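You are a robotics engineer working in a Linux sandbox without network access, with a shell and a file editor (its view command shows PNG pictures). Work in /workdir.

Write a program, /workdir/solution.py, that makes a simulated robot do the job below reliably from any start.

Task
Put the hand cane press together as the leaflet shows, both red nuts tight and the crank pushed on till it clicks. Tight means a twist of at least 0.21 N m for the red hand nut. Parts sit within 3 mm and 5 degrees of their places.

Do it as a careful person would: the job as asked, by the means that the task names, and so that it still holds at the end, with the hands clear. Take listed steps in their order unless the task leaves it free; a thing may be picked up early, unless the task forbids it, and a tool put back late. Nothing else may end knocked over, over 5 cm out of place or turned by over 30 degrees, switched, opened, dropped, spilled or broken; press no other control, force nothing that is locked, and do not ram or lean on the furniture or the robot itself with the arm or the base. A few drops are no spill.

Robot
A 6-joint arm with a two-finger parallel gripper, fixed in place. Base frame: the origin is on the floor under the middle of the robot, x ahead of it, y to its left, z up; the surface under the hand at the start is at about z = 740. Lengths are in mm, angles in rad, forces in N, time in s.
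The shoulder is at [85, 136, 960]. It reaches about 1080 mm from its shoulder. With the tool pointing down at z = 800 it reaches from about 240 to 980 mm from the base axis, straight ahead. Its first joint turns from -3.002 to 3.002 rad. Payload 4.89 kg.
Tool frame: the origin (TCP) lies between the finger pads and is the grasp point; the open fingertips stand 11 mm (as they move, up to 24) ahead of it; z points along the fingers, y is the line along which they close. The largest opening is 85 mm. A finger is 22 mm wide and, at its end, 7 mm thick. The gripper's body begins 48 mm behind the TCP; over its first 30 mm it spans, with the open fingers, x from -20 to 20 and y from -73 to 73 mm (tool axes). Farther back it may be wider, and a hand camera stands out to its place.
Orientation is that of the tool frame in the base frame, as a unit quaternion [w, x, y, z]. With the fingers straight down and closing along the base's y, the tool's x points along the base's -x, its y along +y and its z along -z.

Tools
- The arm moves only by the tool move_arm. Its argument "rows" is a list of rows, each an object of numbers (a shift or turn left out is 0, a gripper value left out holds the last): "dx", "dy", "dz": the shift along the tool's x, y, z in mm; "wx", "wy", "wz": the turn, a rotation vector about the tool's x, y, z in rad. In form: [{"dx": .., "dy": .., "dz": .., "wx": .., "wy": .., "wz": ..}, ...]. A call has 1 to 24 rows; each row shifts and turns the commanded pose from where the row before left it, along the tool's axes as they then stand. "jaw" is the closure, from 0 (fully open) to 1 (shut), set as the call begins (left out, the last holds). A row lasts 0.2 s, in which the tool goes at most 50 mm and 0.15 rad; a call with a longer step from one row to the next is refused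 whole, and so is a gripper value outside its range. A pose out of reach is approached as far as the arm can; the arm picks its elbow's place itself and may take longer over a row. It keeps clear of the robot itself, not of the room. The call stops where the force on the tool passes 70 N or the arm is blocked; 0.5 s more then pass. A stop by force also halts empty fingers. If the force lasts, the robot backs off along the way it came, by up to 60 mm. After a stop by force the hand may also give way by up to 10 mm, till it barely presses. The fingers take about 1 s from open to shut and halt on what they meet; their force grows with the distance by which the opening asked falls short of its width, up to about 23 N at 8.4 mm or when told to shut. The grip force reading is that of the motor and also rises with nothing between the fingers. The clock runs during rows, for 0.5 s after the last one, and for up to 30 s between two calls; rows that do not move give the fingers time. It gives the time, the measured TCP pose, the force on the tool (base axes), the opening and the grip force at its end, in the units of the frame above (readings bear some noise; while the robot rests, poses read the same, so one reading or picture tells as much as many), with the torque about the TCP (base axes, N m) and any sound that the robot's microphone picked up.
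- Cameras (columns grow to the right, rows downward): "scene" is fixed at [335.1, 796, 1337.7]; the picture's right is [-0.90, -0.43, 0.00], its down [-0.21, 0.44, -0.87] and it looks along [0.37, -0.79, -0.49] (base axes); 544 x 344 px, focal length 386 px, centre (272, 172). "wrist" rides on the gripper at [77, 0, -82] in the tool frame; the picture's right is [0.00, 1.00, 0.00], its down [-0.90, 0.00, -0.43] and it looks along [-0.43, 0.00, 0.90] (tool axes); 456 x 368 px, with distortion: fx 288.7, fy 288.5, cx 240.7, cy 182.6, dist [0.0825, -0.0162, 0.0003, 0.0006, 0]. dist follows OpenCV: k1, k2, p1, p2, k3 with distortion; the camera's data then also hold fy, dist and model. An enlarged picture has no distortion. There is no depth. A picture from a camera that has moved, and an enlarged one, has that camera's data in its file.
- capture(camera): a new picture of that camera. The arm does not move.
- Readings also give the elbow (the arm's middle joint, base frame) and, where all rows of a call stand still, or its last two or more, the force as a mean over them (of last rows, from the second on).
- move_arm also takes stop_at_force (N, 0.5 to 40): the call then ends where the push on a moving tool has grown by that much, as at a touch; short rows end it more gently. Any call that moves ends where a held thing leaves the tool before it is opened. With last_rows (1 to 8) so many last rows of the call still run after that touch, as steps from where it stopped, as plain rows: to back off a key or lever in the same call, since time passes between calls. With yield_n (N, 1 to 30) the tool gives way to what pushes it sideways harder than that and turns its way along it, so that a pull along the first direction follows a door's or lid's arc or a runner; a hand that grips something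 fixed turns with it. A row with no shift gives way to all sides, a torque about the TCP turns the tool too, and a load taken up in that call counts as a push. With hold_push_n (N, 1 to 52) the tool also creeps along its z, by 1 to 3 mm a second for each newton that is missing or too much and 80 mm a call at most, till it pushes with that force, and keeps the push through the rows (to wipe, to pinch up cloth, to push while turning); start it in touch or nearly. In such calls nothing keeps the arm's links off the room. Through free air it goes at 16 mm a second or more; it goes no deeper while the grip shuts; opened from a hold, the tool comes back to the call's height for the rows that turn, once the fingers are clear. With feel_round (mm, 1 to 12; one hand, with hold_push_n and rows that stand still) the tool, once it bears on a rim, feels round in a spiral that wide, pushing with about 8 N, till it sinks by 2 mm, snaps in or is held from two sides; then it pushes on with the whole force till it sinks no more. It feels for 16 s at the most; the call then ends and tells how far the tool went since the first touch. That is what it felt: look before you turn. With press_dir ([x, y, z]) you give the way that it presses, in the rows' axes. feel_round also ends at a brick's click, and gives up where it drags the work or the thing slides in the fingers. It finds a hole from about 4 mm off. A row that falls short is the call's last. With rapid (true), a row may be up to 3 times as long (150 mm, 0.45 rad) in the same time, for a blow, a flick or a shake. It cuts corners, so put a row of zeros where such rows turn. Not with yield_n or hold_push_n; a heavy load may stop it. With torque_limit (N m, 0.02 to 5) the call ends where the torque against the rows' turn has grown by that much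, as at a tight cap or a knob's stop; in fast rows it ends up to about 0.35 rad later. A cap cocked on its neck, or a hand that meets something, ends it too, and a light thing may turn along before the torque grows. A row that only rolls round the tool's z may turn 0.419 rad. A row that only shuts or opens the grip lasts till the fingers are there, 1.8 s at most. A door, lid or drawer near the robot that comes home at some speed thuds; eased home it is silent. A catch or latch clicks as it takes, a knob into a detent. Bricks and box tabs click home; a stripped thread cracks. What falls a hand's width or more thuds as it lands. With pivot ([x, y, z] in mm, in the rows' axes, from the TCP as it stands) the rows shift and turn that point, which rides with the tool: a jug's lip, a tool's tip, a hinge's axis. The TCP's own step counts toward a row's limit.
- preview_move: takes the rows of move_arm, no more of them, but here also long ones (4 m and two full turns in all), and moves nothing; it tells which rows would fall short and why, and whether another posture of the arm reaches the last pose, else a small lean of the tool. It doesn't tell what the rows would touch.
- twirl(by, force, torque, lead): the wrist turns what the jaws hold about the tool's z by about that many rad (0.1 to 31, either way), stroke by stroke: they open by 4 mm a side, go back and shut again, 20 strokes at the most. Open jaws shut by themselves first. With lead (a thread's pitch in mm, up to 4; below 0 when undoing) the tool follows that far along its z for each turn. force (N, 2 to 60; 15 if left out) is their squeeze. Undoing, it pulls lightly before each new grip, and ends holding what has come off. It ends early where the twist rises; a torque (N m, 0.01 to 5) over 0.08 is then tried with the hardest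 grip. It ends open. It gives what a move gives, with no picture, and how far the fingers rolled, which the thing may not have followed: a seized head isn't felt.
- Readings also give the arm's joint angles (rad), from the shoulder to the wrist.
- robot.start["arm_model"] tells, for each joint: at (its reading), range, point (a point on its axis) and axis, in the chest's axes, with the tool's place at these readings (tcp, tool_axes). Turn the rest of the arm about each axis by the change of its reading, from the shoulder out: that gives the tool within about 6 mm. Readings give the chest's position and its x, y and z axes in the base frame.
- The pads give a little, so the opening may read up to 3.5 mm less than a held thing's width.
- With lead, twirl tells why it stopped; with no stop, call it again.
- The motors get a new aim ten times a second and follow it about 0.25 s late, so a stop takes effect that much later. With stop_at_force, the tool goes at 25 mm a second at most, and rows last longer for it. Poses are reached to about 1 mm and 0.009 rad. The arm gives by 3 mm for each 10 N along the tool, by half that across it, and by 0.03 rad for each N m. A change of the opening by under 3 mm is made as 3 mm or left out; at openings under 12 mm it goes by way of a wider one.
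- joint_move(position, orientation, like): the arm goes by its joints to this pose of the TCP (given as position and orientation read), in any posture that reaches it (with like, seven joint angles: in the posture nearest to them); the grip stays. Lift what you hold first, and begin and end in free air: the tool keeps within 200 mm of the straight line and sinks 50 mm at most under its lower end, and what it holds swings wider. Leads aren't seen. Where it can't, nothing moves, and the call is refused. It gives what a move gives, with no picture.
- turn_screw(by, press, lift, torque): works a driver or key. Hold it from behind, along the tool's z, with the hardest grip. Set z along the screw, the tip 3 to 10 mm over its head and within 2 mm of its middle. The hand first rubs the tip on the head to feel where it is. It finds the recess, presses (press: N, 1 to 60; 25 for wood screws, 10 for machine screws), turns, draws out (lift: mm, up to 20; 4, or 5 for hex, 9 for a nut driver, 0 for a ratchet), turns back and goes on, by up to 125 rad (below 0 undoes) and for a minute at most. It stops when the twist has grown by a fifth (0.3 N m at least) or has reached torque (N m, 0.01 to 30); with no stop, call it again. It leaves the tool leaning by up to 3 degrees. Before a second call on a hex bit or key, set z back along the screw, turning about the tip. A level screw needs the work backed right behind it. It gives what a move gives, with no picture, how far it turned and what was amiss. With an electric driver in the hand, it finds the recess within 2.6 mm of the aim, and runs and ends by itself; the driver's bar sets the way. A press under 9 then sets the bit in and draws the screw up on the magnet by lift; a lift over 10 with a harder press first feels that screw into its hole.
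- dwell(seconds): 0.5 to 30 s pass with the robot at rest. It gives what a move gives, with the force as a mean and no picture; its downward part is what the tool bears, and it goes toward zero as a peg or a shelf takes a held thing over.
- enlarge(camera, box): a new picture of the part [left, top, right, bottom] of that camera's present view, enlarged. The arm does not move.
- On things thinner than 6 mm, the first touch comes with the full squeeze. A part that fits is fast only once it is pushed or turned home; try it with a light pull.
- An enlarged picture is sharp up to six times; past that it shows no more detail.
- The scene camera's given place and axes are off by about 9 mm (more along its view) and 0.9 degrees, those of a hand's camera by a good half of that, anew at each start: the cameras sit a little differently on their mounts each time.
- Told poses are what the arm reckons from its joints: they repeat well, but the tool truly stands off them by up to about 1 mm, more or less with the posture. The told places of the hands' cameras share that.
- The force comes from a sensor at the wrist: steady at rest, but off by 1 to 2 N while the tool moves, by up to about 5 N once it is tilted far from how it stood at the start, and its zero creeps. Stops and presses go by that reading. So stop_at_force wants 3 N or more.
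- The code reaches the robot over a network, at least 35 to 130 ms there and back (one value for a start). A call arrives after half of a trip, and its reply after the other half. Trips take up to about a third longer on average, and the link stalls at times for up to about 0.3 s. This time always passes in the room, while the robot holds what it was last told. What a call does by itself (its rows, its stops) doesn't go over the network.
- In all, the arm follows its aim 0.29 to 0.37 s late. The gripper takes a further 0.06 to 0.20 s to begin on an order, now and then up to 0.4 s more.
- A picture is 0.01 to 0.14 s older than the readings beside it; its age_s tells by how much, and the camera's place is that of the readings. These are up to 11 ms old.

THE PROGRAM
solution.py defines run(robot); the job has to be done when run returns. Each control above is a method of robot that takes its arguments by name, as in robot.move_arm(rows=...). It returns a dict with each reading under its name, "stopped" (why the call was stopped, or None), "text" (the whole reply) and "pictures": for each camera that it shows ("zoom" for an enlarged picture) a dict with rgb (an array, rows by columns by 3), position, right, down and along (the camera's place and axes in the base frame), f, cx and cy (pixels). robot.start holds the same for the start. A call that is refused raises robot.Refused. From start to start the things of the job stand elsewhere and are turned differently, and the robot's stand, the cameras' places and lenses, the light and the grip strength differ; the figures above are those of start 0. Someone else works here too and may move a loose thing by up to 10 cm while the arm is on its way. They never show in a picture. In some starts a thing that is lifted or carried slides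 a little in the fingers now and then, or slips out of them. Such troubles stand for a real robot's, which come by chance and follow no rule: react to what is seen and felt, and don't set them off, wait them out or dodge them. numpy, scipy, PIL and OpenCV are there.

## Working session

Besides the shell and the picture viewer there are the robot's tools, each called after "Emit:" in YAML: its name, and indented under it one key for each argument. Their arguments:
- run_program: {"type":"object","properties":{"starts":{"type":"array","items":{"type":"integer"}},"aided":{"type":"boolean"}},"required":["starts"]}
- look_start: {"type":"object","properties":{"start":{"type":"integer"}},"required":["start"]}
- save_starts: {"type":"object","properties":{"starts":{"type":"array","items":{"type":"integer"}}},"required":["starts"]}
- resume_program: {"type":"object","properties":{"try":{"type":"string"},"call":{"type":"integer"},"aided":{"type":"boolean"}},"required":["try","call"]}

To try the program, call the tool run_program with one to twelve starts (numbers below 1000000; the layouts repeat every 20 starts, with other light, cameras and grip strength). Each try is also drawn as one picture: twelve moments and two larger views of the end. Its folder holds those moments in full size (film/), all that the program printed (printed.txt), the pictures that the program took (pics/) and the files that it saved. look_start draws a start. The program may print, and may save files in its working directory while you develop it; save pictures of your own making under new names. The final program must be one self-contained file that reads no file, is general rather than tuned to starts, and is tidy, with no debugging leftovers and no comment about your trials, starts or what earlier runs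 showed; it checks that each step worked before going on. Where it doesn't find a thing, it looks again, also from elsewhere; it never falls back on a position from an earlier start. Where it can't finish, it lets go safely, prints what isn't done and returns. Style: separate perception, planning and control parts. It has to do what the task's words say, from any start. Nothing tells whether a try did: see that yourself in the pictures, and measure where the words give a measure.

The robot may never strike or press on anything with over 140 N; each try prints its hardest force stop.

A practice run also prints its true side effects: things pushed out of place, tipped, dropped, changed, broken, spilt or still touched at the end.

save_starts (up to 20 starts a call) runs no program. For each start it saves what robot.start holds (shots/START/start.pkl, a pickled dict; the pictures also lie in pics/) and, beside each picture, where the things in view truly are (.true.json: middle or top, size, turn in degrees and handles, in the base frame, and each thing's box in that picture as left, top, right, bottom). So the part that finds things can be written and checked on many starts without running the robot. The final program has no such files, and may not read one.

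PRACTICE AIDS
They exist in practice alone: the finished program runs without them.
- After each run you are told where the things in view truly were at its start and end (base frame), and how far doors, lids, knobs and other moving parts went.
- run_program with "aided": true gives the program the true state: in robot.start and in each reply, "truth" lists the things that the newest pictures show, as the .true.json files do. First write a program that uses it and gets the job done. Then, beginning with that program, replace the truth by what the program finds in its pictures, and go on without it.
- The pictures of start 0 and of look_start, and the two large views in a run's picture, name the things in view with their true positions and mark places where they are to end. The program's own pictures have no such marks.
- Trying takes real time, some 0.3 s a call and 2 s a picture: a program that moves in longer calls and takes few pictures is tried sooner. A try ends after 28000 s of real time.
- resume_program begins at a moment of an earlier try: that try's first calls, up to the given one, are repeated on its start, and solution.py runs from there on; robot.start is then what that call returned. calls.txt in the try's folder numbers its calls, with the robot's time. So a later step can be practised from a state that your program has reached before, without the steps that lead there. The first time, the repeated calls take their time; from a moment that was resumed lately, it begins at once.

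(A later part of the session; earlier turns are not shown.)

```bash
cd /workdir && cat src/30_perception.py
```

```text
# ======================================================================================
# PERCEPTION.  Colours say where to search; the models' edges say what is there, and where.
# ======================================================================================

ON_TABLE = (5.0, 5.0, 0.3, 0.002, 0.002, 0.1)     # spreads of a pose: three shifts, three turns
FREE = (4.0, 4.0, 4.0, 0.06, 0.06, 0.06)
WOOD = np.array([0.23, -0.25])                    # the chroma of bare wood in white light
MOUNT_SPREAD = (6.0, 6.0, 6.0, 0.01, 0.01, 0.01)


def camera_of(data):
    axes = np.stack([data["right"], data["down"], data["along"]], 1)
    return pose(data["position"], Rotation.from_matrix(axes).as_matrix())


@dataclass
class Mount:
    """How a camera is told to sit on the tool, and what is wrong with that."""
    seat: np.ndarray
    error: np.ndarray = field(default_factory=SAME.copy)


class Picture:
    def __init__(self, data, mount=None, opening=None):
        self.rgb = np.asarray(data["rgb"], np.float32)
        self.size = np.array(self.rgb.shape[1::-1])
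        self.focal, self.centre = data["f"], np.array([data["cx"], data["cy"]]) - 0.5
        self.told = camera_of(data)
        self.mount = mount or Mount(SAME)
        self.tool = self.told @ inverse(self.mount.seat)
        self.screens = [hand_at(self.tool, opening)] if mount else []
        self._flows = {}

    @property
    def camera(self):
        return self.told @ self.mount.error

    @cached_property
    def soft(self):
        return cv2.GaussianBlur(np.sqrt(self.rgb * 255), (0, 0), 0.8)

    @cached_property
    def slopes(self):
        return [cv2.Sobel(self.soft, cv2.CV_32F, *order, scale=1 / 8) for order in ((1, 0), (0, 1))]

    @cached_property
    def grain(self):
        """The slope of brightness that mere noise has in this picture."""
        return max(0.7, float(np.percentile(np.linalg.norm(np.dstack(self.slopes), axis=2), 35)))

    @cached_property
    def chroma(self):
        """log(red / green) and log(blue / green), which light and shade leave alone."""
        logs = np.log(cv2.GaussianBlur(self.rgb, (0, 0), 1.0) + 8)
        return logs[..., [0, 2]] - logs[..., [1]]

    def flow(self, blur):
        """The edges' normals with their angles doubled: of length 1 at a clear edge, 0 at none."""
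        blur = max(1, round(blur))
        if blur not in self._flows:
            u, v = self.slopes
            tensor = np.dstack([(u * u - v * v).sum(2), (2 * u * v).sum(2), (u * u + v * v).sum(2)])
            tensor = cv2.GaussianBlur(tensor, (0, 0), blur)
            self._flows[blur] = tensor[..., :2] / (tensor[..., 2:] + (2.5 * self.grain) ** 2 + 25 / blur)
        return self._flows[blur]

    def project(self, points):
        local = carry(inverse(self.camera), points)
        return local[..., :2] / np.maximum(local[..., 2:], 1.0) * self.focal + self.centre

    def pixels_per_mm(self, point):
        return self.focal / max(carry(inverse(self.camera), point)[2], 1.0)

    def contains(self, pixels, margin=4.0):
        return ((pixels > margin) & (pixels < self.size - 1 - margin)).all(-1)

    def shows(self, body):
        return self.contains(self.project(carry(body.pose, body.shape.corners))).mean()

    def on_level(self, pixel, height):
        """Where the ray through a pixel meets a level plane; None if it doesn't."""
        ray = self.camera[:3, :3] @ np.r_[(pixel - self.centre) / self.focal, 1]
        return self.camera[:3, 3] + ray * (height - self.camera[2, 3]) / ray[2] if ray[2] < -0.1 else None

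    def edges(self, body, spacing, screens=()):
        """The body's edge points that aren't hidden, their pixels and the edges' normals there."""
        eye = self.camera[:3, 3]
        points, directions = body.shape.edges_from(carry(inverse(body.pose), eye), spacing)
        points = carry(body.pose, points)
        pixels = self.project(points)
        along = self.project(points + directions @ body.pose[:3, :3].T) - pixels
        keep = np.linalg.norm(along, axis=1) > 0.3 * self.pixels_per_mm(body.middle)
        for screen in (*self.screens, *screens):
            keep[keep] = ~screen.hides(points[keep], eye)
        return points[keep], pixels[keep], unit(along[keep]) @ np.array([[0.0, 1.0], [-1.0, 0.0]])

    def nearest_edges(self, pixels, normals, reach):
        """How far along each normal the picture has an edge, and how clear that is (0 to 1)."""
        ticks = np.arange(-int(2.5 * reach) - 3, int(2.5 * reach) + 4.0)
        line = pixels[:, None] + ticks[:, None] * normals[:, None]
        sideways = normals[:, None, ::-1] * (1, -1)
        strips = [cv2.remap(self.soft, (line + k * sideways).astype(np.float32), None, cv2.INTER_LINEAR,
                            borderMode=cv2.BORDER_REPLICATE) for k in range(-2, 3)]
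        profile = sum(strips) / 5
        slope = np.linalg.norm(profile[:, 2:] - profile[:, :-2], axis=2) / 2
        askew = np.linalg.norm(strips[4] + strips[3] - strips[1] - strips[0], axis=2)[:, 2:-2] / 6
        before, peak, after = slope[:, :-2], slope[:, 1:-1], slope[:, 2:]
        real = (peak >= before) & (peak > after) & (peak > 1.5 * self.grain) & (askew < 0.4 * peak)
        offsets = ticks[2:-2] + np.where(real, (before - after) / np.minimum(before - 2 * peak + after, -1e-6) / 2, 0)
        clarity = np.where(real, peak / (peak + 7), 0)
        chosen = np.arange(len(pixels)), np.argmax(clarity * np.exp(-0.5 * (offsets / (1.5 * reach)) ** 2), 1)
        return offsets[chosen], clarity[chosen]


@dataclass
class Matches:
    """Edge points of a model that are paired with edges in a picture."""
    points: np.ndarray
    across: np.ndarray      # the way in space in which a point crosses its edge in the picture
    misses: np.ndarray      # how far off that way the picture's edge lies, in mm
    clarity: np.ndarray
    reach: np.ndarray       # the miss that is still to be expected, in mm

    @staticmethod
    def join(parts):
        return Matches(*map(np.concatenate, zip(*(vars(part).values() for part in parts))))

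    def effect(self, axes):
        """How a small motion, given in `axes`, carries each point across its edge."""
        return np.hstack([self.across @ axes[:3, :3],
                          np.cross(self.points - axes[:3, 3], self.across) @ axes[:3, :3]])

    def borne_out(self):
        return (self.clarity > 0) & (np.abs(self.misses) < self.reach)


def spacing_for(shape):
    return max(1.0, round(shape.radius / 30))


def match(body, picture, screens, reach=0.0):
    points, pixels, normals = picture.edges(body, spacing_for(body.shape), screens)
    inside = picture.contains(pixels)
    points, pixels, normals = points[inside], pixels[inside], normals[inside]
    zoom = picture.pixels_per_mm(body.middle)
    reach = max(1.1, max(reach, 0.35) * zoom)
    offsets, clarity = picture.nearest_edges(pixels, normals, reach) if len(points) else np.zeros((2, 0))
    mm = carry(inverse(picture.camera), points)[:, 2] / picture.focal
    across = np.c_[normals, -np.sum(normals * (pixels - picture.centre), 1) / picture.focal]
    return Matches(points, across @ picture.camera[:3, :3].T, offsets * mm, clarity, reach * mm)


def solve(effect, matches, spread, so_far=0.0):
    """The change of some unknowns that best explains the misses, outliers aside."""
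    prior = 1 / np.square(spread)
    change = np.zeros(len(prior))
    for _ in range(6):
        left = (matches.misses - effect @ change) / (0.7 * matches.reach)
        weighted = effect.T * matches.clarity / (matches.reach * (1 + left ** 2)) ** 2
        change = np.linalg.solve(weighted @ effect + np.diag(prior), weighted @ matches.misses - prior * so_far)
    return change


def support_of(body, pictures, screens=()):
    """The share of the body's edges in view that the pictures bear out."""
    borne = np.concatenate([match(body, picture, screens).borne_out() for picture in pictures])
    return float(borne.sum() / (len(borne) + 5))


def align(part, pictures, screens=(), spread=ON_TABLE, axes=None, reach=3.0):
    """The part, moved by what `spread` allows in `axes` till its edges lie on the pictures'."""
    axes = pose(part.middle) if axes is None else axes
    motion, moved = np.zeros(6), part
    for share in (1.0, 0.6, 0.35, 0.2, 0.0, 0.0):
        matches = Matches.join([match(moved, picture, screens, reach * share) for picture in pictures])
        motion += solve(matches.effect(axes @ shift(*motion[:3])), matches, spread, motion)
        moved = part.at(about(axes, nudge(motion)) @ part.pose)
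    moved.support = support_of(moved, pictures, screens)
    return moved


def search(part, pictures, reach, sweep, screens=(), spread=ON_TABLE, axes=None):
    """The best fit of a part that may be shifted across the z of `axes` and turned about it."""
    axes = pose(part.middle) if axes is None else axes
    step = max(1.2, part.shape.radius / 25)
    ticks = np.linspace(-reach, reach, 2 * int(np.ceil(reach / step)) + 1)
    angles = np.linspace(-sweep, sweep, 2 * int(np.ceil(sweep * part.shape.radius / step / 1.5)) + 1)
    shifts = np.stack(np.meshgrid(ticks, ticks, indexing="ij"), -1).reshape(-1, 2)
    scores = np.zeros((len(angles), len(shifts)))
    for picture in pictures:
        flow = picture.flow(0.5 * step * picture.pixels_per_mm(part.middle))
        to_pixels = np.array([[picture.focal, 0, 0], [0, picture.focal, 0], [*picture.centre, 1]])
        moves = (shifts @ axes[:3, :2].T @ picture.camera[:3, :3] @ to_pixels).T.astype(np.float32)
        for row, angle in zip(scores, angles):
            turned = part.at(about(axes, spin(Z, angle)) @ part.pose)
            points, _, normals = picture.edges(turned, 3 * spacing_for(part.shape))
            if len(points):
                local = (carry(inverse(picture.camera), points) @ to_pixels).T.astype(np.float32)
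                u, v, depth = (np.add.outer(move, start) for move, start in zip(moves, local))
                doubled = np.c_[normals[:, 0] ** 2 - normals[:, 1] ** 2, 2 * normals.prod(1)].astype(np.float32)
                row += cv2.remap(flow, u / depth, v / depth, cv2.INTER_NEAREST).reshape(len(row), -1) @ doubled.ravel()
    scores = scores.reshape(len(angles), len(ticks), len(ticks))
    peaks = np.argwhere((scores == maximum_filter(scores, 3)) & (scores >= min(0.8 * scores.max(), scores.max())))
    fits = []
    for angle, u, v in sorted(peaks, key=lambda peak: -scores[tuple(peak)])[:3]:
        moved = shift(ticks[u], ticks[v])
        start = part.at(about(axes, moved @ spin(Z, angles[angle])) @ part.pose)
        fits.append(align(start, pictures, screens, spread, axes @ moved, step))
    return max(fits, key=lambda fit: fit.support)


def calibrate(frame, pictures, mount):
    """Corrects the camera's mount from views of the frame; gives the frame's place."""
    for reach in (16.0, 2.0):
        matches, effects = [], []
        for picture in pictures:
            seen = search(frame, [picture], reach, 0.03, spread=(*FREE[:3], 0.01, 0.01, 0.03))
            found = match(seen, picture, ())
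            assumed = carry(frame.pose @ inverse(seen.pose), found.points)
            found.clarity = found.clarity * found.borne_out()
            found.misses = found.misses + np.sum((found.points - assumed) * found.across, 1)
            found.reach = np.full(len(assumed), reach / 2)
            matches.append(found)
            effects.append(np.hstack([found.effect(frame.pose), -found.effect(picture.camera)]))
        change = solve(np.vstack(effects), Matches.join(matches), (20, 20, 0.3, 0.001, 0.001, 0.1, *MOUNT_SPREAD))
        frame = frame.at(frame.pose @ nudge(change[:6]))
        mount.error = mount.error @ nudge(change[6:])
    frame.support = support_of(frame, pictures)
    return frame


def feature_support(feature, part, pictures):
    """How well the pictures show a feature where it would be on the part."""
    return support_of(Body(feature, part.pose), pictures, [part])


def colour_mask(picture, colour, wood):
    redder, bluer = np.moveaxis(picture.chroma - wood, 2, 0)
    return {"green": (redder < -0.38) & (bluer < 0.2),
            "red": (redder > -0.02) & (redder + 2 * bluer > 0.42),
            "bronze": (bluer < -0.4) & (redder < 0.6),
            "pale": (redder < -0.13) & (redder > -0.38) & (bluer > 0.13),
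            "wood": (abs(redder + 0.7 * bluer) < 0.12) & (abs(bluer) < 0.3)}[colour]


@dataclass
class Patch:
    """A patch of one colour in a picture."""
    picture: Picture
    colour: str
    pixel: np.ndarray
    area: float         # in mm^2, were it on the table
    on_wood: float      # the share of wood round it

    def place(self, height):
        return self.picture.on_level(self.pixel, TABLE_Z + height)


def patches(picture, colour, wood=WOOD):
    """The patches of a colour, the largest first."""
    mask = cv2.morphologyEx(colour_mask(picture, colour, wood).astype(np.uint8), cv2.MORPH_CLOSE, np.ones((5, 5)))
    _, labels, stats, centres = cv2.connectedComponentsWithStats(mask)
    timber, found = colour_mask(picture, "wood", wood), []
    for label in np.flatnonzero(stats[:, cv2.CC_STAT_AREA] >= 15):
        point = picture.on_level(centres[label], TABLE_Z)
        if label and point is not None:
            ring = (cv2.dilate((labels == label).astype(np.uint8), np.ones((25, 25))) > 0) & (labels != label)
            area = stats[label, cv2.CC_STAT_AREA] / picture.pixels_per_mm(point) ** 2
            found.append(Patch(picture, colour, centres[label], area, timber[ring].sum() / (ring.sum() + 1)))
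    return sorted(found, key=lambda patch: -patch.area)


def seek(kind, rest, point, pictures, reach, screens=()):
    """The best fit of a kind that rests on the table somewhere near a point."""
    middle = carry(rest, kind.shape.middle)
    part = part_at(kind, shift(point[0] - middle[0], point[1] - middle[1], TABLE_Z) @ rest)
    return search(part, pictures, reach, np.pi / kind.folds if kind.folds else 0.0, screens)


def wood_colour(pictures):
    return np.median(np.vstack([picture.chroma[::4, ::4].reshape(-1, 2) for picture in pictures]), 0)


def best_views(pictures, point, radius, count=2):
    """The pictures that show most of the table round a point."""
    ring = point + radius * np.array([(np.cos(a), np.sin(a), 0) for a in np.arange(12) * np.pi / 6] + [(0, 0, 0)])
    shares = [picture.contains(picture.project(ring)).mean() for picture in pictures]
    return [pictures[i] for i in np.argsort(shares)[::-1][:count] if shares[i] > 0.3]


def wood_round(part, picture, wood):
    """The share of bare wood just outside the part's outline."""
    inside = np.zeros(picture.rgb.shape[:2], np.uint8)
    for _, _, corners in part.shape.solids:
        pixels = picture.project(carry(part.pose, corners)).round().astype(np.int32)
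        cv2.fillConvexPoly(inside, cv2.convexHull(pixels), 1)
    away = cv2.distanceTransform(1 - inside, cv2.DIST_L2, 3) / picture.pixels_per_mm(part.middle)
    ring = (away > 3) & (away < 9)
    return colour_mask(picture, "wood", wood)[ring].sum() / (ring.sum() + 1)


def likeness(part, picture, wood):
    """How far a fit on the table is to be believed; only the crank's stub tells the rollers apart."""
    if part.kind in (LONG_ROLLER, SHORT_ROLLER):
        if (feature_support(CRANK_STUB, part, [picture]) > 0.3) != (part.kind is LONG_ROLLER):
            return 0.0
    return part.support * wood_round(part, picture, wood) * picture.shows(part)


def kinds_for(patch):
    return [kind for kind in KINDS if kind.colour == patch.colour and kind.patch[0] < patch.area < kind.patch[1]]


def recognise(patch, picture, wood, screens):
    """The part that a patch of colour belongs to, as told by a picture from close by; or None."""
    fits = []
    for kind in kinds_for(patch):
        for rest in kind.rests:
            point = patch.place(0.8 * carry(rest, kind.shape.corners)[:, 2].max())
            fit = seek(kind, rest, point, [picture], 12 + 0.6 * kind.shape.radius, screens)
            fit = align(fit, [picture, patch.picture], screens, (5.0, 5.0, 1.0, *ON_TABLE[3:]), reach=2.0)
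            fit.support = likeness(fit, picture, wood)
            fits.append(fit)
    log("fits", [(fit.kind.name.split()[-1][:4], fit.support) for fit in fits])
    return max((fit for fit in fits if fit.support > 0.33), key=lambda fit: fit.support, default=None)
```

```bash
cd /workdir && cat src/40_planning.py src/50_control.py
```

```text
# ======================================================================================
# PLANNING.  Reach, clearance, routes, viewpoints and grasps.
# ======================================================================================

DOWN = np.diag([-1.0, 1.0, -1.0])
SHOULDER = np.array([60.0, 0.0, 960.0])
UPPER_ARM, FOREARM, SIDE_OFFSET, WRIST_OFFSET, HAND_LENGTH = 425.0, 392.0, 134.0, 100.0, 242.0
LINK_RADIUS = 62.0
ROLL_LIMIT = 2.95
SIGHT_LINE = unit([0.0, -0.27, 1.0])    # in the camera's axes: the middle of what the fingers leave free


class Posture:
    """How the arm stands, elbow up, with its tool at a pose."""

    def __init__(self, tool):
        along = tool[:3, 2]
        wrist = tool[:3, 3] - HAND_LENGTH * along
        out = wrist - SHOULDER
        self.heading = bearing_of(out) - np.arcsin(min(1.0, SIDE_OFFSET / np.hypot(*out[:2])))
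        self.ahead = np.array([np.cos(self.heading), np.sin(self.heading), 0.0])
        left = np.cross(Z, self.ahead)
        link = unit(np.cross(along, left))
        self.roll = np.arctan2(along @ np.cross(tool[:3, 0], link), -link @ tool[:3, 0])
        knuckle = wrist - WRIST_OFFSET * link
        span = knuckle - SIDE_OFFSET * left - SHOULDER
        self.stretch = length = float(np.linalg.norm(span))
        rise = np.arctan2(span[2], span @ self.ahead) + np.arccos(np.clip(
            (UPPER_ARM ** 2 + length ** 2 - FOREARM ** 2) / (2 * UPPER_ARM * length), -1, 1))
        elbow = SHOULDER + UPPER_ARM * (np.cos(rise) * self.ahead + np.sin(rise) * Z)
        self.links = np.vstack([np.linspace(elbow, SHOULDER + span, 9), knuckle, wrist])
        self.slack = min(UPPER_ARM + FOREARM - 6 - length, span @ self.ahead - 130,
                         100 * (ROLL_LIMIT - abs(self.roll)), 100 * (0.9 - abs(along @ left)))


def reachable(tool, slack=0.0):
    return Posture(tool).slack >= slack


def tool_down(position, yaw, lean=(0, 0, 0)):
    return pose(position, turn(lean) @ turn(yaw * Z) @ DOWN)


def lean_and_yaw(tool):
    lean = swing(-Z, tool[:3, 2])
    return lean, bearing_of(-turn(-lean) @ tool[:3, 0])


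class Leg:
    """A straight move on which the hand turns the way that its wrist allows."""

    def __init__(self, start, end):
        (lean, yaw), (last_lean, last_yaw) = lean_and_yaw(start), lean_and_yaw(end)
        first, last = Posture(start), Posture(end)
        by_joints = wrap(last.heading - first.heading) - (last.roll - first.roll)
        self.start = np.r_[start[:3, 3], yaw, lean]
        self.change = np.r_[end[:3, 3] - start[:3, 3], by_joints + wrap(last_yaw - yaw - by_joints), last_lean - lean]
        self.length = max(np.linalg.norm(self.change[:3]),
                          300 * (abs(self.change[3]) + np.linalg.norm(self.change[4:])))

    def at(self, share):
        now = self.start + share * self.change
        return tool_down(now[:3], now[3], now[4:])

    def samples(self, spacing):
        return [self.at(share) for share in np.linspace(0, 1, 2 + int(self.length / spacing))]


@dataclass
class Room:
    """What the arm has to keep clear of."""
    bodies: list
    floor: float = TABLE_Z

    def clearance(self, tool, opening, load=None, enough=30.0):
        """The least gap round the arm, its hand and the load, which is placed in the tool's axes."""
        moving = [hand_at(tool, opening), *([Body(load.shape, tool @ load.pose)] if load else [])]
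        links = Posture(tool).links
        least = min(enough, links[:, 2].min() - LINK_RADIUS - self.floor,
                    *(one.lowest() - self.floor for one in moving))
        for body in self.bodies:
            least = min(least, -body.depth(links).max() - LINK_RADIUS,
                        *(one.clearance(body, enough) for one in moving))
        return least

    def allows(self, tools, opening, load=None, margin=1.0):
        return (all(map(reachable, tools))
                and all(self.clearance(tool, opening, load, margin + 1) >= margin for tool in tools))

    def route(self, start, end, opening, load=None):
        """The corners of the lowest safe way between two poses; None if there is none."""
        top = max(start[2, 3], end[2, 3])
        for height in (None, *np.arange(top, max(top + 100, TABLE_Z + 500), 45)):
            corners = [start, *(raised(tool, height) for tool in (start, end) if height and tool[2, 3] < height), end]
            tools = [tool for leg in map(Leg, corners, corners[1:]) for tool in leg.samples(20)[1:]]
            margins = [min(25, *(0.2 * gap(tool, one)[0] - 1 for one in (start, end))) for tool in tools]
            if (all(reachable(tool, -4) for tool in tools)
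                    and all(self.clearance(tool, opening, load, 26) >= margin for tool, margin in zip(tools, margins))):
                return corners[1:]
        return None


def raised(tool, height):
    """The pose lifted to a height, and drawn in towards the shoulder as far as that needs."""
    lifted = shift(z=height - tool[2, 3]) @ tool
    for _ in range(30):
        posture = Posture(lifted)
        if posture.stretch < UPPER_ARM + FOREARM - 10:
            break
        lifted = pose(-8 * posture.ahead) @ lifted
    return lifted


def effort(start, end):
    return Leg(start, end).length


def viewpoints(room, seat, now, target, distance, side=None, slant=0.0, screens=()):
    """Tool poses from which the hand's camera has a target in plain view, the best first.

    `side` is the bearing of the camera from the target; `slant` leans the hand further that way.
    """
    outward = np.cross(unit((target - SHOULDER) * (1, 1, 0)), Z)
    choices = []
    for yaw, stretch in itertools.product(np.arange(12) * np.pi / 6, (0.0, 0.25, 0.5, 0.75)):
        backward = np.array([np.sin(yaw), -np.cos(yaw), 0.0])
        tool = tool_down((0, 0, 0), yaw, stretch * outward + slant * backward)
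        camera = tool @ seat
        tool = pose(target - carry(camera, distance * SIGHT_LINE)) @ tool
        if reachable(tool, 15):
            off_side = 0.0 if side is None else abs(wrap(yaw + np.pi - side))
            choices.append((effort(now, tool) + 1500 * stretch + 2500 * off_side, tool))
    for _, tool in sorted(choices, key=lambda choice: choice[0]):
        eye = (tool @ seat)[:3, 3]
        blocked = any(body.hides(target[None], eye)[0] and body.depth(target[None])[0] < -5 for body in screens)
        if not blocked and room.clearance(tool, FULL_OPENING) >= 25:
            yield tool


APPROACH = 60.0     # the hand stops this far short of a grasp, to look
LIFT = 35.0
RELEASE = 6.0       # how much wider than the part the fingers open to let go
TILTS = np.radians([0, *(side * tilt for tilt in (5, 10, 16, 23, 30, 38, 46, 55) for side in SIDES)])


@dataclass
class Grasp:
    hold: Hold
    grip: np.ndarray    # the tool in the part's axes, once it is held
    cost: float

    def tool_at(self, place):
        return place @ spin(Y, self.hold.rock) @ self.grip

    def way_out(self, place):
        return place[:3, :3] @ turn(self.hold.rock * Y) @ place[2, :3]


def backed_off(tool, distance):
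    return tool @ shift(z=-distance)


def grasps_of(part):
    """All ways to take a part as it lies, the plainest first."""
    down = -part.pose[2, :3]
    grasps = []
    for hold, tilt, side, twin in itertools.product(part.kind.holds, TILTS, SIDES,
                                                    [SAME] if part.kind.folds else part.kind.twins[:6]):
        closing = side * turn(hold.roll * Y) @ twin[:3, hold.closing]
        if abs(closing @ down) < 0.4:
            along = turn(tilt * closing) @ unit(down - closing * (closing @ down))
            depth = hold.depth - min(2.0, 8 * abs(np.sin(tilt)))
            grip = pose(hold.centre + along * (depth - tip_reach(hold.width)),
                        np.stack([np.cross(closing, along), closing, along], 1))
            awkward = 4 * abs(hold.rock) + abs(hold.roll) + 0.005 * np.hypot(*(hold.centre - part.shape.middle)[:2])
            grasps.append(Grasp(hold, grip, abs(tilt) + awkward + 0.3 * (hold.closing != part.kind.holds[0].closing)))
    return sorted(grasps, key=lambda grasp: grasp.cost)


def opening_for(room, part, grasp):
    """How wide the fingers may come to a grasp; None if the hand can't come, shut and lift there."""
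    tool, width = grasp.tool_at(part.pose), grasp.hold.width
    way_in = [backed_off(tool, distance) for distance in np.linspace(0, APPROACH, 5)]
    way_out = [tool, pose(LIFT * grasp.way_out(part.pose)) @ tool]
    if all(map(reachable, way_in)) and room.allows(way_out, width):
        for spare in (22, 14, 8):
            opening = min(FULL_OPENING, width + spare + 2 * abs(grasp.hold.rock) * grasp.hold.centre[2])
            if room.allows(way_in, opening, margin=spare / 5) and Room([part], 0).allows(way_in, opening):
                return opening
    return None


def can_fit(room, step, goal, way, grasp):
    """Whether the hand can bring a part to its place along `way`, let go and leave."""
    tools = [pose(way * distance) @ goal @ grasp.grip
             for distance in np.linspace(0, step.clear, 2 + int(step.clear / 20))]
    return all(reachable(tool, 4) for tool in tools) and room.allows(tools, grasp.hold.width + RELEASE, margin=0.5)


def way_of(step, press):
    """The direction in which a part would come off the press."""
    return -press[:3, 1] if step.kind is CRANK else press[:3, 2]


def goals_of(step, press):
    """The poses in which the hand may bring a part home; the crank goes on with its arm level."""
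    if step.kind is CRANK:
        return [press @ step.goal @ spin(Y, side * np.pi / 2) for side in (-1, 1)]
    return [press @ step.goal @ twin for twin in step.kind.twins]


def plan_fitting(room, part, step, press):
    """The grasp and the goal by which a part goes from where it lies into the press, or None."""
    way = way_of(step, press)
    for grasp in grasps_of(part):
        start = grasp.tool_at(part.pose)
        if reachable(start) and opening_for(room, part, grasp):
            for goal in sorted(goals_of(step, press), key=lambda goal: effort(start, goal @ grasp.grip)):
                if can_fit(room, step, goal, way, grasp):
                    return grasp, goal
    return None


def plan_detour(room, part, step, press, spots):
    """A grasp and a free place on the table from where the part can be fitted, or None."""
    takes = list(itertools.islice((grasp for grasp in grasps_of(part) if opening_for(room, part, grasp)), 12))
    heading = bearing_of(part.pose[:3, 0])
    for spot in sorted(spots, key=lambda spot: np.linalg.norm(spot - part.middle)) if takes else ():
        for yaw, rest in itertools.product(heading + np.radians([0, 45, -45, 90, -90, 135, -135, 180]), part.kind.rests):
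            place = pose(spot) @ spin(Z, yaw) @ shift(*-carry(rest, part.shape.middle)[:2]) @ rest
            staged = part.at(place)
            if all(staged.clearance(body) > 15 for body in room.bodies):
                grasp = next((grasp for grasp in takes if opening_for(room, staged, grasp)), None)
                onward = grasp and plan_fitting(room, staged, step, press)
                if onward and onward[0].cost < 0.45 and reachable(onward[0].tool_at(place), 25):
                    return grasp, place
    return None


def free_spots(parts):
    """Places on the table among the parts that were laid out, well within reach."""
    middles = np.float32([part.middle[:2] for part in parts])
    hull = cv2.convexHull(middles)
    grid = itertools.product(*(np.arange(low, high, 25.0) for low, high in zip(middles.min(0), middles.max(0))))
    return [np.array([x, y, TABLE_Z]) for x, y in grid
            if cv2.pointPolygonTest(hull, (float(x), float(y)), True) > 10 and 400 < np.hypot(*((x, y) - SHOULDER[:2])) < 870]


# ======================================================================================
# CONTROL.  Moves, touches, the grip and the cameras.
# ======================================================================================

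ROWS_PER_CALL = 24


class Trouble(Exception):
    """Something didn't go as planned; the step may be tried again."""


def row_between(start, end):
    return dict(zip(("dx", "dy", "dz", "wx", "wy", "wz"), map(float, six_of(inverse(start) @ end))))


def eased(leg, pace):
    """Poses along a leg, a row apart, that start and end gently."""
    for count in itertools.count(1):
        steps = np.minimum(pace, 8.0 * np.minimum(np.arange(1, count + 1), np.arange(count, 0, -1)) - 4)
        if steps.sum() >= leg.length:
            return [leg.at(share) for share in np.cumsum(steps) / steps.sum()]


class Arm:
    def __init__(self, robot):
        self.robot = robot
        self.note(robot.start)

    def note(self, reply):
        w, x, y, z = reply["orientation"]
        self.tool = pose(reply["position"], Rotation.from_quat([x, y, z, w]).as_matrix())
        self.opening = float(np.clip(reply["gripper_width"], 0, FULL_OPENING))
        self.force = np.array(reply["contact_force"], float)
        self.reply = reply
        return reply

    def follow(self, tools, rest=0, **options):
        """Goes through the poses, a row each, and rests for some rows; tells why it stopped early."""
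        rows = [*map(row_between, [self.tool, *tools], tools), *[{}] * rest]
        for first in range(0, len(rows), ROWS_PER_CALL):
            stopped = self.note(self.robot.move_arm(rows=rows[first:first + ROWS_PER_CALL], **options))["stopped"]
            if stopped:
                return stopped
        return None

    def go(self, *corners, pace=40.0):
        """Moves through free air along straight legs."""
        tools = [tool for leg in map(Leg, (self.tool, *corners), corners) for tool in eased(leg, pace)]
        stopped = self.follow(tools, rest=2)
        if stopped:
            raise Trouble(f"a move was {stopped}")

    def settle(self, target, way):
        """Comes exactly to a pose, last moving against `way`; the joints ignore very small steps."""
        for _ in range(4):
            distance, angle = gap(self.tool, target)
            if distance < 0.3 and angle < 0.004:
                return
            self.follow([pose(way * back) @ target for back in (6, 6, 3, 0)], rest=2)

    def feel(self, target, force, gentle=(0.0, 0.0)):
        """Moves straight to a pose, slowly over its first and last mm; True if a touch stopped it."""
        leg = Leg(self.tool, target)
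        length = max(leg.length, 1.0)
        marks = [*np.arange(1.5, gentle[0], 1.5), *np.arange(gentle[0] + 20, length - gentle[1], 20),
                 *(length - np.arange(0, gentle[1] + 0.1, 1.5))]
        shares = sorted(mark / length for mark in marks if 0 < mark <= length)
        return bool(self.follow([leg.at(share) for share in shares], stop_at_force=force))

    def set_opening(self, opening):
        self.follow([], rest=1, jaw=float(np.clip(1 - opening / FULL_OPENING, 0, 1)))


class Eyes:
    def __init__(self, robot, arm):
        self.robot, self.arm = robot, arm
        self.lens = robot.start["pictures"]["wrist"]
        self.mount = Mount(inverse(arm.tool) @ camera_of(self.lens))

    def scene(self):
        return Picture(self.robot.capture(camera="scene")["pictures"]["scene"])

    def close_up(self, points):
        """An enlarged picture of the hand's camera that takes in these points."""
        local = carry(inverse(self.arm.tool @ self.mount.seat @ self.mount.error), points)
        flat = local[:, :2] / np.maximum(local[:, 2:], 20.0)
        size = np.array(self.lens["rgb"].shape[1::-1])
        flat *= 1 + self.lens["dist"][0] * np.minimum(1, np.sum(flat ** 2, 1, keepdims=True))
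        pixels = np.clip(flat * self.lens["f"] + (self.lens["cx"], self.lens["cy"]), 0, size)
        half = size / 2 * np.clip(np.max(np.ptp(pixels, axis=0) / size), 1 / 6, 1)
        centre = np.clip((pixels.min(0) + pixels.max(0)) / 2, half, size - half)
        box = [int(round(edge)) for edge in (*(centre - half), *(centre + half))]
        data = self.robot.enlarge(camera="wrist", box=box)["pictures"]["zoom"]
        return Picture(data, self.mount, self.arm.opening)
```

```bash
cd /workdir && cat src/60_task.py dev/x_common.py dev/x_a.py dev/build.sh; ls src dev runs
```

```text
# ======================================================================================
# THE JOB.
# ======================================================================================

TALLEST = 290.0     # nothing on the table is taken to be higher, till it has been looked over
WORK_AREA = (350.0, 560.0)      # how far from the press parts are looked for, in its x and y
IN_GRIP = (3.0, 0.5, 2.0, 0.02, 0.06, 0.02)     # the spread of a held part, in the tool's axes
PRESS_SPREAD = (0.7, 0.7, 0.7, 0.001, 0.001, 0.003)


def log(*words):
    pass


def square(centre, half):
    return np.array([(centre[0] + a * half, centre[1] + b * half, centre[2]) for a in SIDES for b in SIDES])


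def surroundings(body, margin):
    corners = carry(body.pose, body.shape.corners)
    return np.vstack([corners + margin * way for way in (X, -X, Y, -Y)])


class Bench:
    """What is known about the table."""

    def __init__(self):
        self.frame = None
        self.fixtures = []      # the leaflet, the cradle and the stand
        self.loose = []
        self.fitted = []
        self.spots = []
        self.wood = WOOD
        self.floor = TABLE_Z + TALLEST

    def bodies(self, but=None):
        return [body for body in (self.frame, *self.fixtures, *self.fitted, *self.loose) if body and body is not but]

    def screens(self, but=None):
        return [body for body in self.bodies(but) if isinstance(body, Part)]

    def room(self, but=None):
        return Room(self.bodies(but), self.floor)

    def add(self, part):
        """Notes a loose part; of too many of a kind, the least likely is dropped."""
        self.loose.append(part)
        if part.kind.seat and abs(part.pose[2, 3] - TABLE_Z - part.kind.rests[0][2, 3]) < 3:
            self.fixtures.append(Body(part.kind.seat, part.pose))
        if self.lacking(part.kind) < 0:
            self.loose.remove(min(self.loose_of(part.kind), key=lambda other: other.support))

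    def loose_of(self, kind):
        return [part for part in self.loose if part.kind is kind]

    def lacking(self, kind):
        return sum(step.kind is kind for step in STEPS) - sum(part.kind is kind for part in self.loose + self.fitted)

    def accounts_for(self, patch):
        """Whether a patch of colour is on something known, or too far off to matter."""
        point, eye = patch.place(0), patch.picture.camera[:3, 3]
        if (np.abs(carry(inverse(self.frame.pose), point)[:2]) > WORK_AREA).any():
            return True
        rays = np.vstack([point, square(point, 7)])
        return any(body.hides(rays, eye).any() for body in (*self.screens(), *patch.picture.screens))


class Job:
    def __init__(self, robot):
        self.arm = Arm(robot)
        self.eyes = Eyes(robot, self.arm)
        self.bench = Bench()
        self.load = None        # the part in the hand, placed in the tool's axes

    # ---- getting about and looking

    def travel(self, tool):
        corners = self.bench.room().route(self.arm.tool, tool, self.arm.opening, self.load)
        if corners is None:
            raise Trouble("there is no safe way for the hand")
        self.arm.go(*corners)

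    def look(self, points, distance, side=None, slant=0.0):
        """Brings the hand's camera to where it sees the points and takes their picture."""
        target, room = (points.min(0) + points.max(0)) / 2, self.bench.room()
        for further in (0, 50, 100, 200):
            for tool in viewpoints(room, self.eyes.mount.seat, self.arm.tool, target, distance + further,
                                   side, slant, self.bench.screens()):
                corners = room.route(self.arm.tool, tool, self.arm.opening)
                if corners:
                    self.arm.go(*corners)
                    return self.eyes.close_up(points)
        raise Trouble("the camera can't be brought to look there")

    # ---- finding things

    def find_frame(self):
        scene = self.eyes.scene()
        places = [patch.place(50) for patch in patches(scene, "green") if patch.area > 5000]
        for place in (place for place in places if np.linalg.norm(place - SHOULDER) < 1100):
            picture = self.look(square(place, 140), 400)
            for patch in patches(picture, "green")[:2]:
                frame = seek(FRAME, SAME, patch.place(50), [picture], 50)
                if frame.support > 0.45:
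                    return frame, picture
        raise Trouble("the press's frame is nowhere to be seen")

    def look_round(self, frame, distance, views):
        back = bearing_of(SHOULDER - frame.middle)
        return [self.look(surroundings(frame, 15), distance, back + side, slant) for side, slant in views]

    def scan(self):
        """Pictures of the whole work area."""
        cells = [(-140, y) for y in (-405, -135, 135, 405)] + [(140, y) for y in (405, 135, -135, -405)]
        return [self.look(square(carry(self.bench.frame.pose, (x, y, 20)), 150), 480) for x, y in cells]

    def find_leaflet(self, pictures):
        screens = [self.bench.frame]
        sheets = sorted((patch for picture in pictures for patch in patches(picture, "pale", self.bench.wood)
                         if patch.area > 17000 and not self.bench.accounts_for(patch)), key=lambda patch: -patch.area)
        for patch in sheets[:3]:
            wide = self.look(square(patch.place(60), 300), 600)
            views = [wide, *dict.fromkeys(sheet.picture for sheet in sheets[:3])]
            leaflet = seek(LEAFLET, SAME, patch.place(60), views, 230, screens)
            log("leaflet", leaflet.middle, leaflet.support)
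            if leaflet.support > 0.5:
                return leaflet
        return None

    def find_parts(self, pictures):
        """Takes a closer look at each patch of colour that may be a part not yet known."""
        bench = self.bench
        leads = [patch for picture in pictures for colour in dict.fromkeys(kind.colour for kind in KINDS)
                 for patch in patches(picture, colour, bench.wood) if patch.on_wood > 0.55 and kinds_for(patch)]
        tried = []
        for patch in sorted(leads, key=lambda patch: -patch.area):
            place = patch.place(30)
            if not bench.accounts_for(patch) and all(np.linalg.norm(place - old) > 15 for old in tried):
                tried.append(place)
                size = max(kind.shape.radius for kind in kinds_for(patch))
                part = recognise(patch, self.look(square(place, 30 + size), 350), bench.wood, bench.screens())
                log("lead", patch.colour, round(patch.area), place, part and part.kind.name)
                if part:
                    bench.add(part)

    def survey(self):
        bench = self.bench
        frame, first = self.find_frame()
        views = [first, *self.look_round(frame, 380, ((1.7, 0.3), (0.5, 0.45), (-0.5, 0.45), (-1.7, 0.3)))]
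        frame = calibrate(frame, views, self.eyes.mount)
        bench.frame = max((frame.at(frame.pose @ twin) for twin in FRAME.twins),
                          key=lambda frame: feature_support(RAILS, frame, views))
        pictures = self.scan()
        bench.wood = wood_colour(pictures)
        leaflet = self.find_leaflet(pictures)
        bench.fixtures += [leaflet] if leaflet else []
        bench.floor = TABLE_Z + 110
        views += self.look_round(frame, 240, ((-2.1, 0.0), (-1.0, 0.1), (0.0, 0.0), (1.0, 0.1), (2.1, 0.0)))
        bench.frame = calibrate(bench.frame, views, self.eyes.mount)
        log("frame", bench.frame.pose[:3, 3], bench.frame.support, six_of(self.eyes.mount.error) * (1, 1, 1, 1e3, 1e3, 1e3))
        self.find_parts(pictures)
        bench.spots = free_spots([bench.frame, *bench.loose])
        bench.floor = TABLE_Z

    # ---- taking a part

    def pick(self, part, grasp):
        arm, bench = self.arm, self.bench
        room = bench.room(but=part)
        opening = opening_for(room, part, grasp)
        above = backed_off(grasp.tool_at(part.pose), APPROACH)
        arm.set_opening(FULL_OPENING if bench.room().allows([above], FULL_OPENING, margin=5) else opening)
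        self.travel(above)
        picture = self.eyes.close_up(surroundings(part, 15))
        seen = search(part, [picture], 6, 0.06, bench.screens(but=part))
        log("seen", seen.support, six_of(inverse(part.pose) @ seen.pose))
        if seen.support < 0.4:
            raise Trouble(f"the {part.kind.name} isn't where it was")
        part.pose = seen.pose
        tool = grasp.tool_at(part.pose)
        arm.set_opening(opening)
        arm.go(backed_off(tool, APPROACH - 12))
        if arm.feel(tool, 8, (0, 5)):
            log("touch on the way down", six_of(inverse(tool) @ arm.tool))
        arm.set_opening(0)
        bench.loose.remove(part)
        self.load = part.at(inverse(arm.tool) @ part.pose @ spin(Y, grasp.hold.rock))
        log("gripped", arm.opening, six_of(inverse(tool) @ arm.tool), arm.force)
        arm.go(pose(LIFT * grasp.way_out(part.pose)) @ arm.tool, pace=10)
        log("lifted", arm.force, arm.reply["moment"])
        self.check_load(self.eyes.close_up(surroundings(self.held(), 15)))

    def held(self):
        return self.load.at(self.arm.tool @ self.load.pose)

    def check_load(self, picture):
        """Measures how the part sits in the fingers."""
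        expected = self.load.at(picture.tool @ self.load.pose)
        pads = picture.tool @ shift(z=tip_reach(self.arm.opening) - 6) @ spin(X, np.pi / 2)
        spread = np.array(IN_GRIP)[[0, 2, 1, 3, 5, 4]]
        seen = search(expected, [picture], 6, 0.12, self.bench.screens(), spread, pads)
        log("load", seen.support, six_of(inverse(picture.tool) @ seen.pose @ inverse(expected.pose) @ picture.tool))
        if seen.support < 0.35:
            raise Trouble(f"the {self.load.kind.name} isn't in the hand as it should be")
        self.load = seen.at(inverse(picture.tool) @ seen.pose)

    def let_go(self, width):
        part = self.held()
        self.arm.set_opening(width + RELEASE)
        self.load = None
        return part

    # ---- putting it in

    def sight_in(self, goal):
        """Measures the load and the press in one picture; gives the goal as the arm sees it here."""
        bench = self.bench
        picture = self.eyes.close_up(np.vstack([surroundings(self.held(), 25), surroundings(self.held(), 25) - 30 * Z]))
        self.check_load(picture)
        screens = [*bench.screens(but=bench.frame), self.held()]
        frame = align(bench.frame, [picture], screens, PRESS_SPREAD, pose(self.held().middle), 1.5)
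        log("press", frame.support, six_of(inverse(bench.frame.pose) @ frame.pose))
        return frame.pose @ inverse(bench.frame.pose) @ goal

    def insert(self, step, goal):
        arm, way = self.arm, way_of(step, self.bench.frame.pose)

        def tool_for(place, distance):
            return pose(way * distance) @ place @ inverse(self.load.pose)

        self.travel(tool_for(goal, step.clear))
        place = self.sight_in(goal)
        if step.clear - step.entry > 30:
            arm.settle(tool_for(place, step.clear), way)
            if arm.feel(tool_for(place, step.entry + 6), 8):
                raise Trouble(f"the {step.kind.name} met something on its way in")
            place = self.sight_in(goal)
        arm.go(tool_for(place, step.entry + 4), pace=10)
        arm.settle(tool_for(place, step.entry + 4), way)
        log("settled", six_of(inverse(place) @ self.held().pose), arm.force)
        touched = arm.feel(tool_for(place, -4), 8, (10, 9))
        log("in", touched, six_of(inverse(place) @ self.held().pose), arm.force)

    def fit(self, step):
        arm, bench = self.arm, self.bench
        part = next(part for part in bench.loose if part.kind is step.kind)
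        plan = plan_fitting(bench.room(but=part), part, step, bench.frame.pose)
        if plan is None:
            raise Trouble(f"the hand can't take the {part.kind.name}")
        grasp, goal = plan
        log("==", step.kind.name, round(grasp.cost, 2))
        self.pick(part, grasp)
        self.insert(step, goal)
        part = self.let_go(grasp.hold.width)
        arm.go(shift(z=max(60, step.clear - 20)) @ arm.tool, pace=15)
        arm.set_opening(FULL_OPENING)
        seen = align(part.at(goal), [self.eyes.close_up(surroundings(part, 15))], bench.screens(), FREE)
        log("placed", seen.support, six_of(inverse(goal) @ seen.pose))
        bench.fitted.append(part.at(goal))


import pickle, time, os
def _fmt(w):
    if isinstance(w,(tuple,list)): return '('+' '.join(map(_fmt,w))+')'
    if isinstance(w,np.ndarray):
        if w.shape==(6,) and np.abs(w[3:]).max()<0.7 : return '['+' '.join(f'{v:.1f}' for v in w[:3])+' | '+' '.join(f'{np.degrees(v):.1f}' for v in w[3:])+']'
        return '['+' '.join(f'{v:.1f}' for v in w.ravel())+']'
    if isinstance(w,(float,np.floating)): return f'{w:.2f}'
    return str(w)
_calls=[0]; _LOG=[]
def log(*words):
    _LOG.append(f'{_calls[0]} '+' '.join(map(_fmt,words)))
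    with open('log.txt','a') as f: f.write(_LOG[-1]+'\n')
class Counting:
    def __init__(s,r): s.r=r; s.start=r.start; s.Refused=r.Refused
    def __getattr__(s,k):
        f=getattr(s.r,k)
        def g(**kw):
            _calls[0]+=1; o=f(**kw)
            if o.get('stopped') and 'as much as was asked' not in o['stopped']: log('STOP',o['stopped'][:150])
            for l in o.get('text','').split('\n'):
                if 'sound' in l.lower() or 'heard' in l.lower(): log('SOUND',l)
            return o
        return g
_ALL={k.name:k for k in (*KINDS,FRAME,LEAFLET)}
def _pk(b): return (b.kind.name,True,b.pose) if isinstance(b,Part) else ([k.name for k in KINDS if k.seat is b.shape][0],False,b.pose)
def _up(t): return part_at(_ALL[t[0]],t[2]) if t[1] else Body(_ALL[t[0]].seat,t[2])
def save(job,tag):
    b=job.bench
    pickle.dump(dict(call=_calls[0],frame=b.frame.pose,fixtures=[*map(_pk,b.fixtures)],loose=[*map(_pk,b.loose)],fitted=[*map(_pk,b.fitted)],spots=b.spots,wood=b.wood,
        mount=(job.eyes.mount.seat,job.eyes.mount.error),lens=job.eyes.lens,load=job.load and _pk(job.load),truth=job.arm.robot.start.get('truth')),open(f'state_{tag}.pkl','wb'))
    log('SAVED',tag)
def restore(robot,path):
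    d=pickle.load(open(path,'rb')); job=Job.__new__(Job); job.arm=Arm(robot); e=job.eyes=Eyes.__new__(Eyes)
    e.robot,e.arm,e.lens,e.mount=robot,job.arm,d['lens'],Mount(*d['mount']); b=job.bench=Bench(); b.frame=part_at(FRAME,d['frame'])
    b.fixtures,b.loose,b.fitted=([*map(_up,d[k])] for k in ('fixtures','loose','fitted')); b.spots,b.wood,b.floor=d['spots'],d['wood'],TABLE_Z
    job.load=d['load'] and _up(d['load']); _calls[0]=d['call']; return job
def run(robot):
    job=Job(Counting(robot)); job.survey(); save(job,0)
    for i,step in enumerate(STEPS[:10]):
        job.fit(step); save(job,i+1)
#!/bin/bash
# usage: build.sh [extra dev file]  -> solution.py
cd /workdir; cat src/*.py "$@" > solution.py; python3 -m py_compile solution.py
dev:
base.py
build.sh
e1.py
e2.py
e3.py
e4.py
e5.py
frame.pkl
frame2.pkl
geom_old.py
lib.py
m_frame.py
m_parts.py
measure.py
mos.py
pk.py
t1.py
t10.py
t11.py
t2.py
t3.py
t4.py
t5.py
t6.py
t7.py
t8.py
t9.py
viewlib.py
x_a.py
x_common.py
x_survey.py

runs:
002_start0
003_start0
004_start0
005_start0
006_start0
007_start0
008_start0
008_start18
009_start11
009_start14
009_start15
009_start2
009_start8
010_start7
011_start7

src:
10_geometry.py
20_parts.py
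25_kinds.py
30_perception.py
40_planning.py
50_control.py
60_task.py
```

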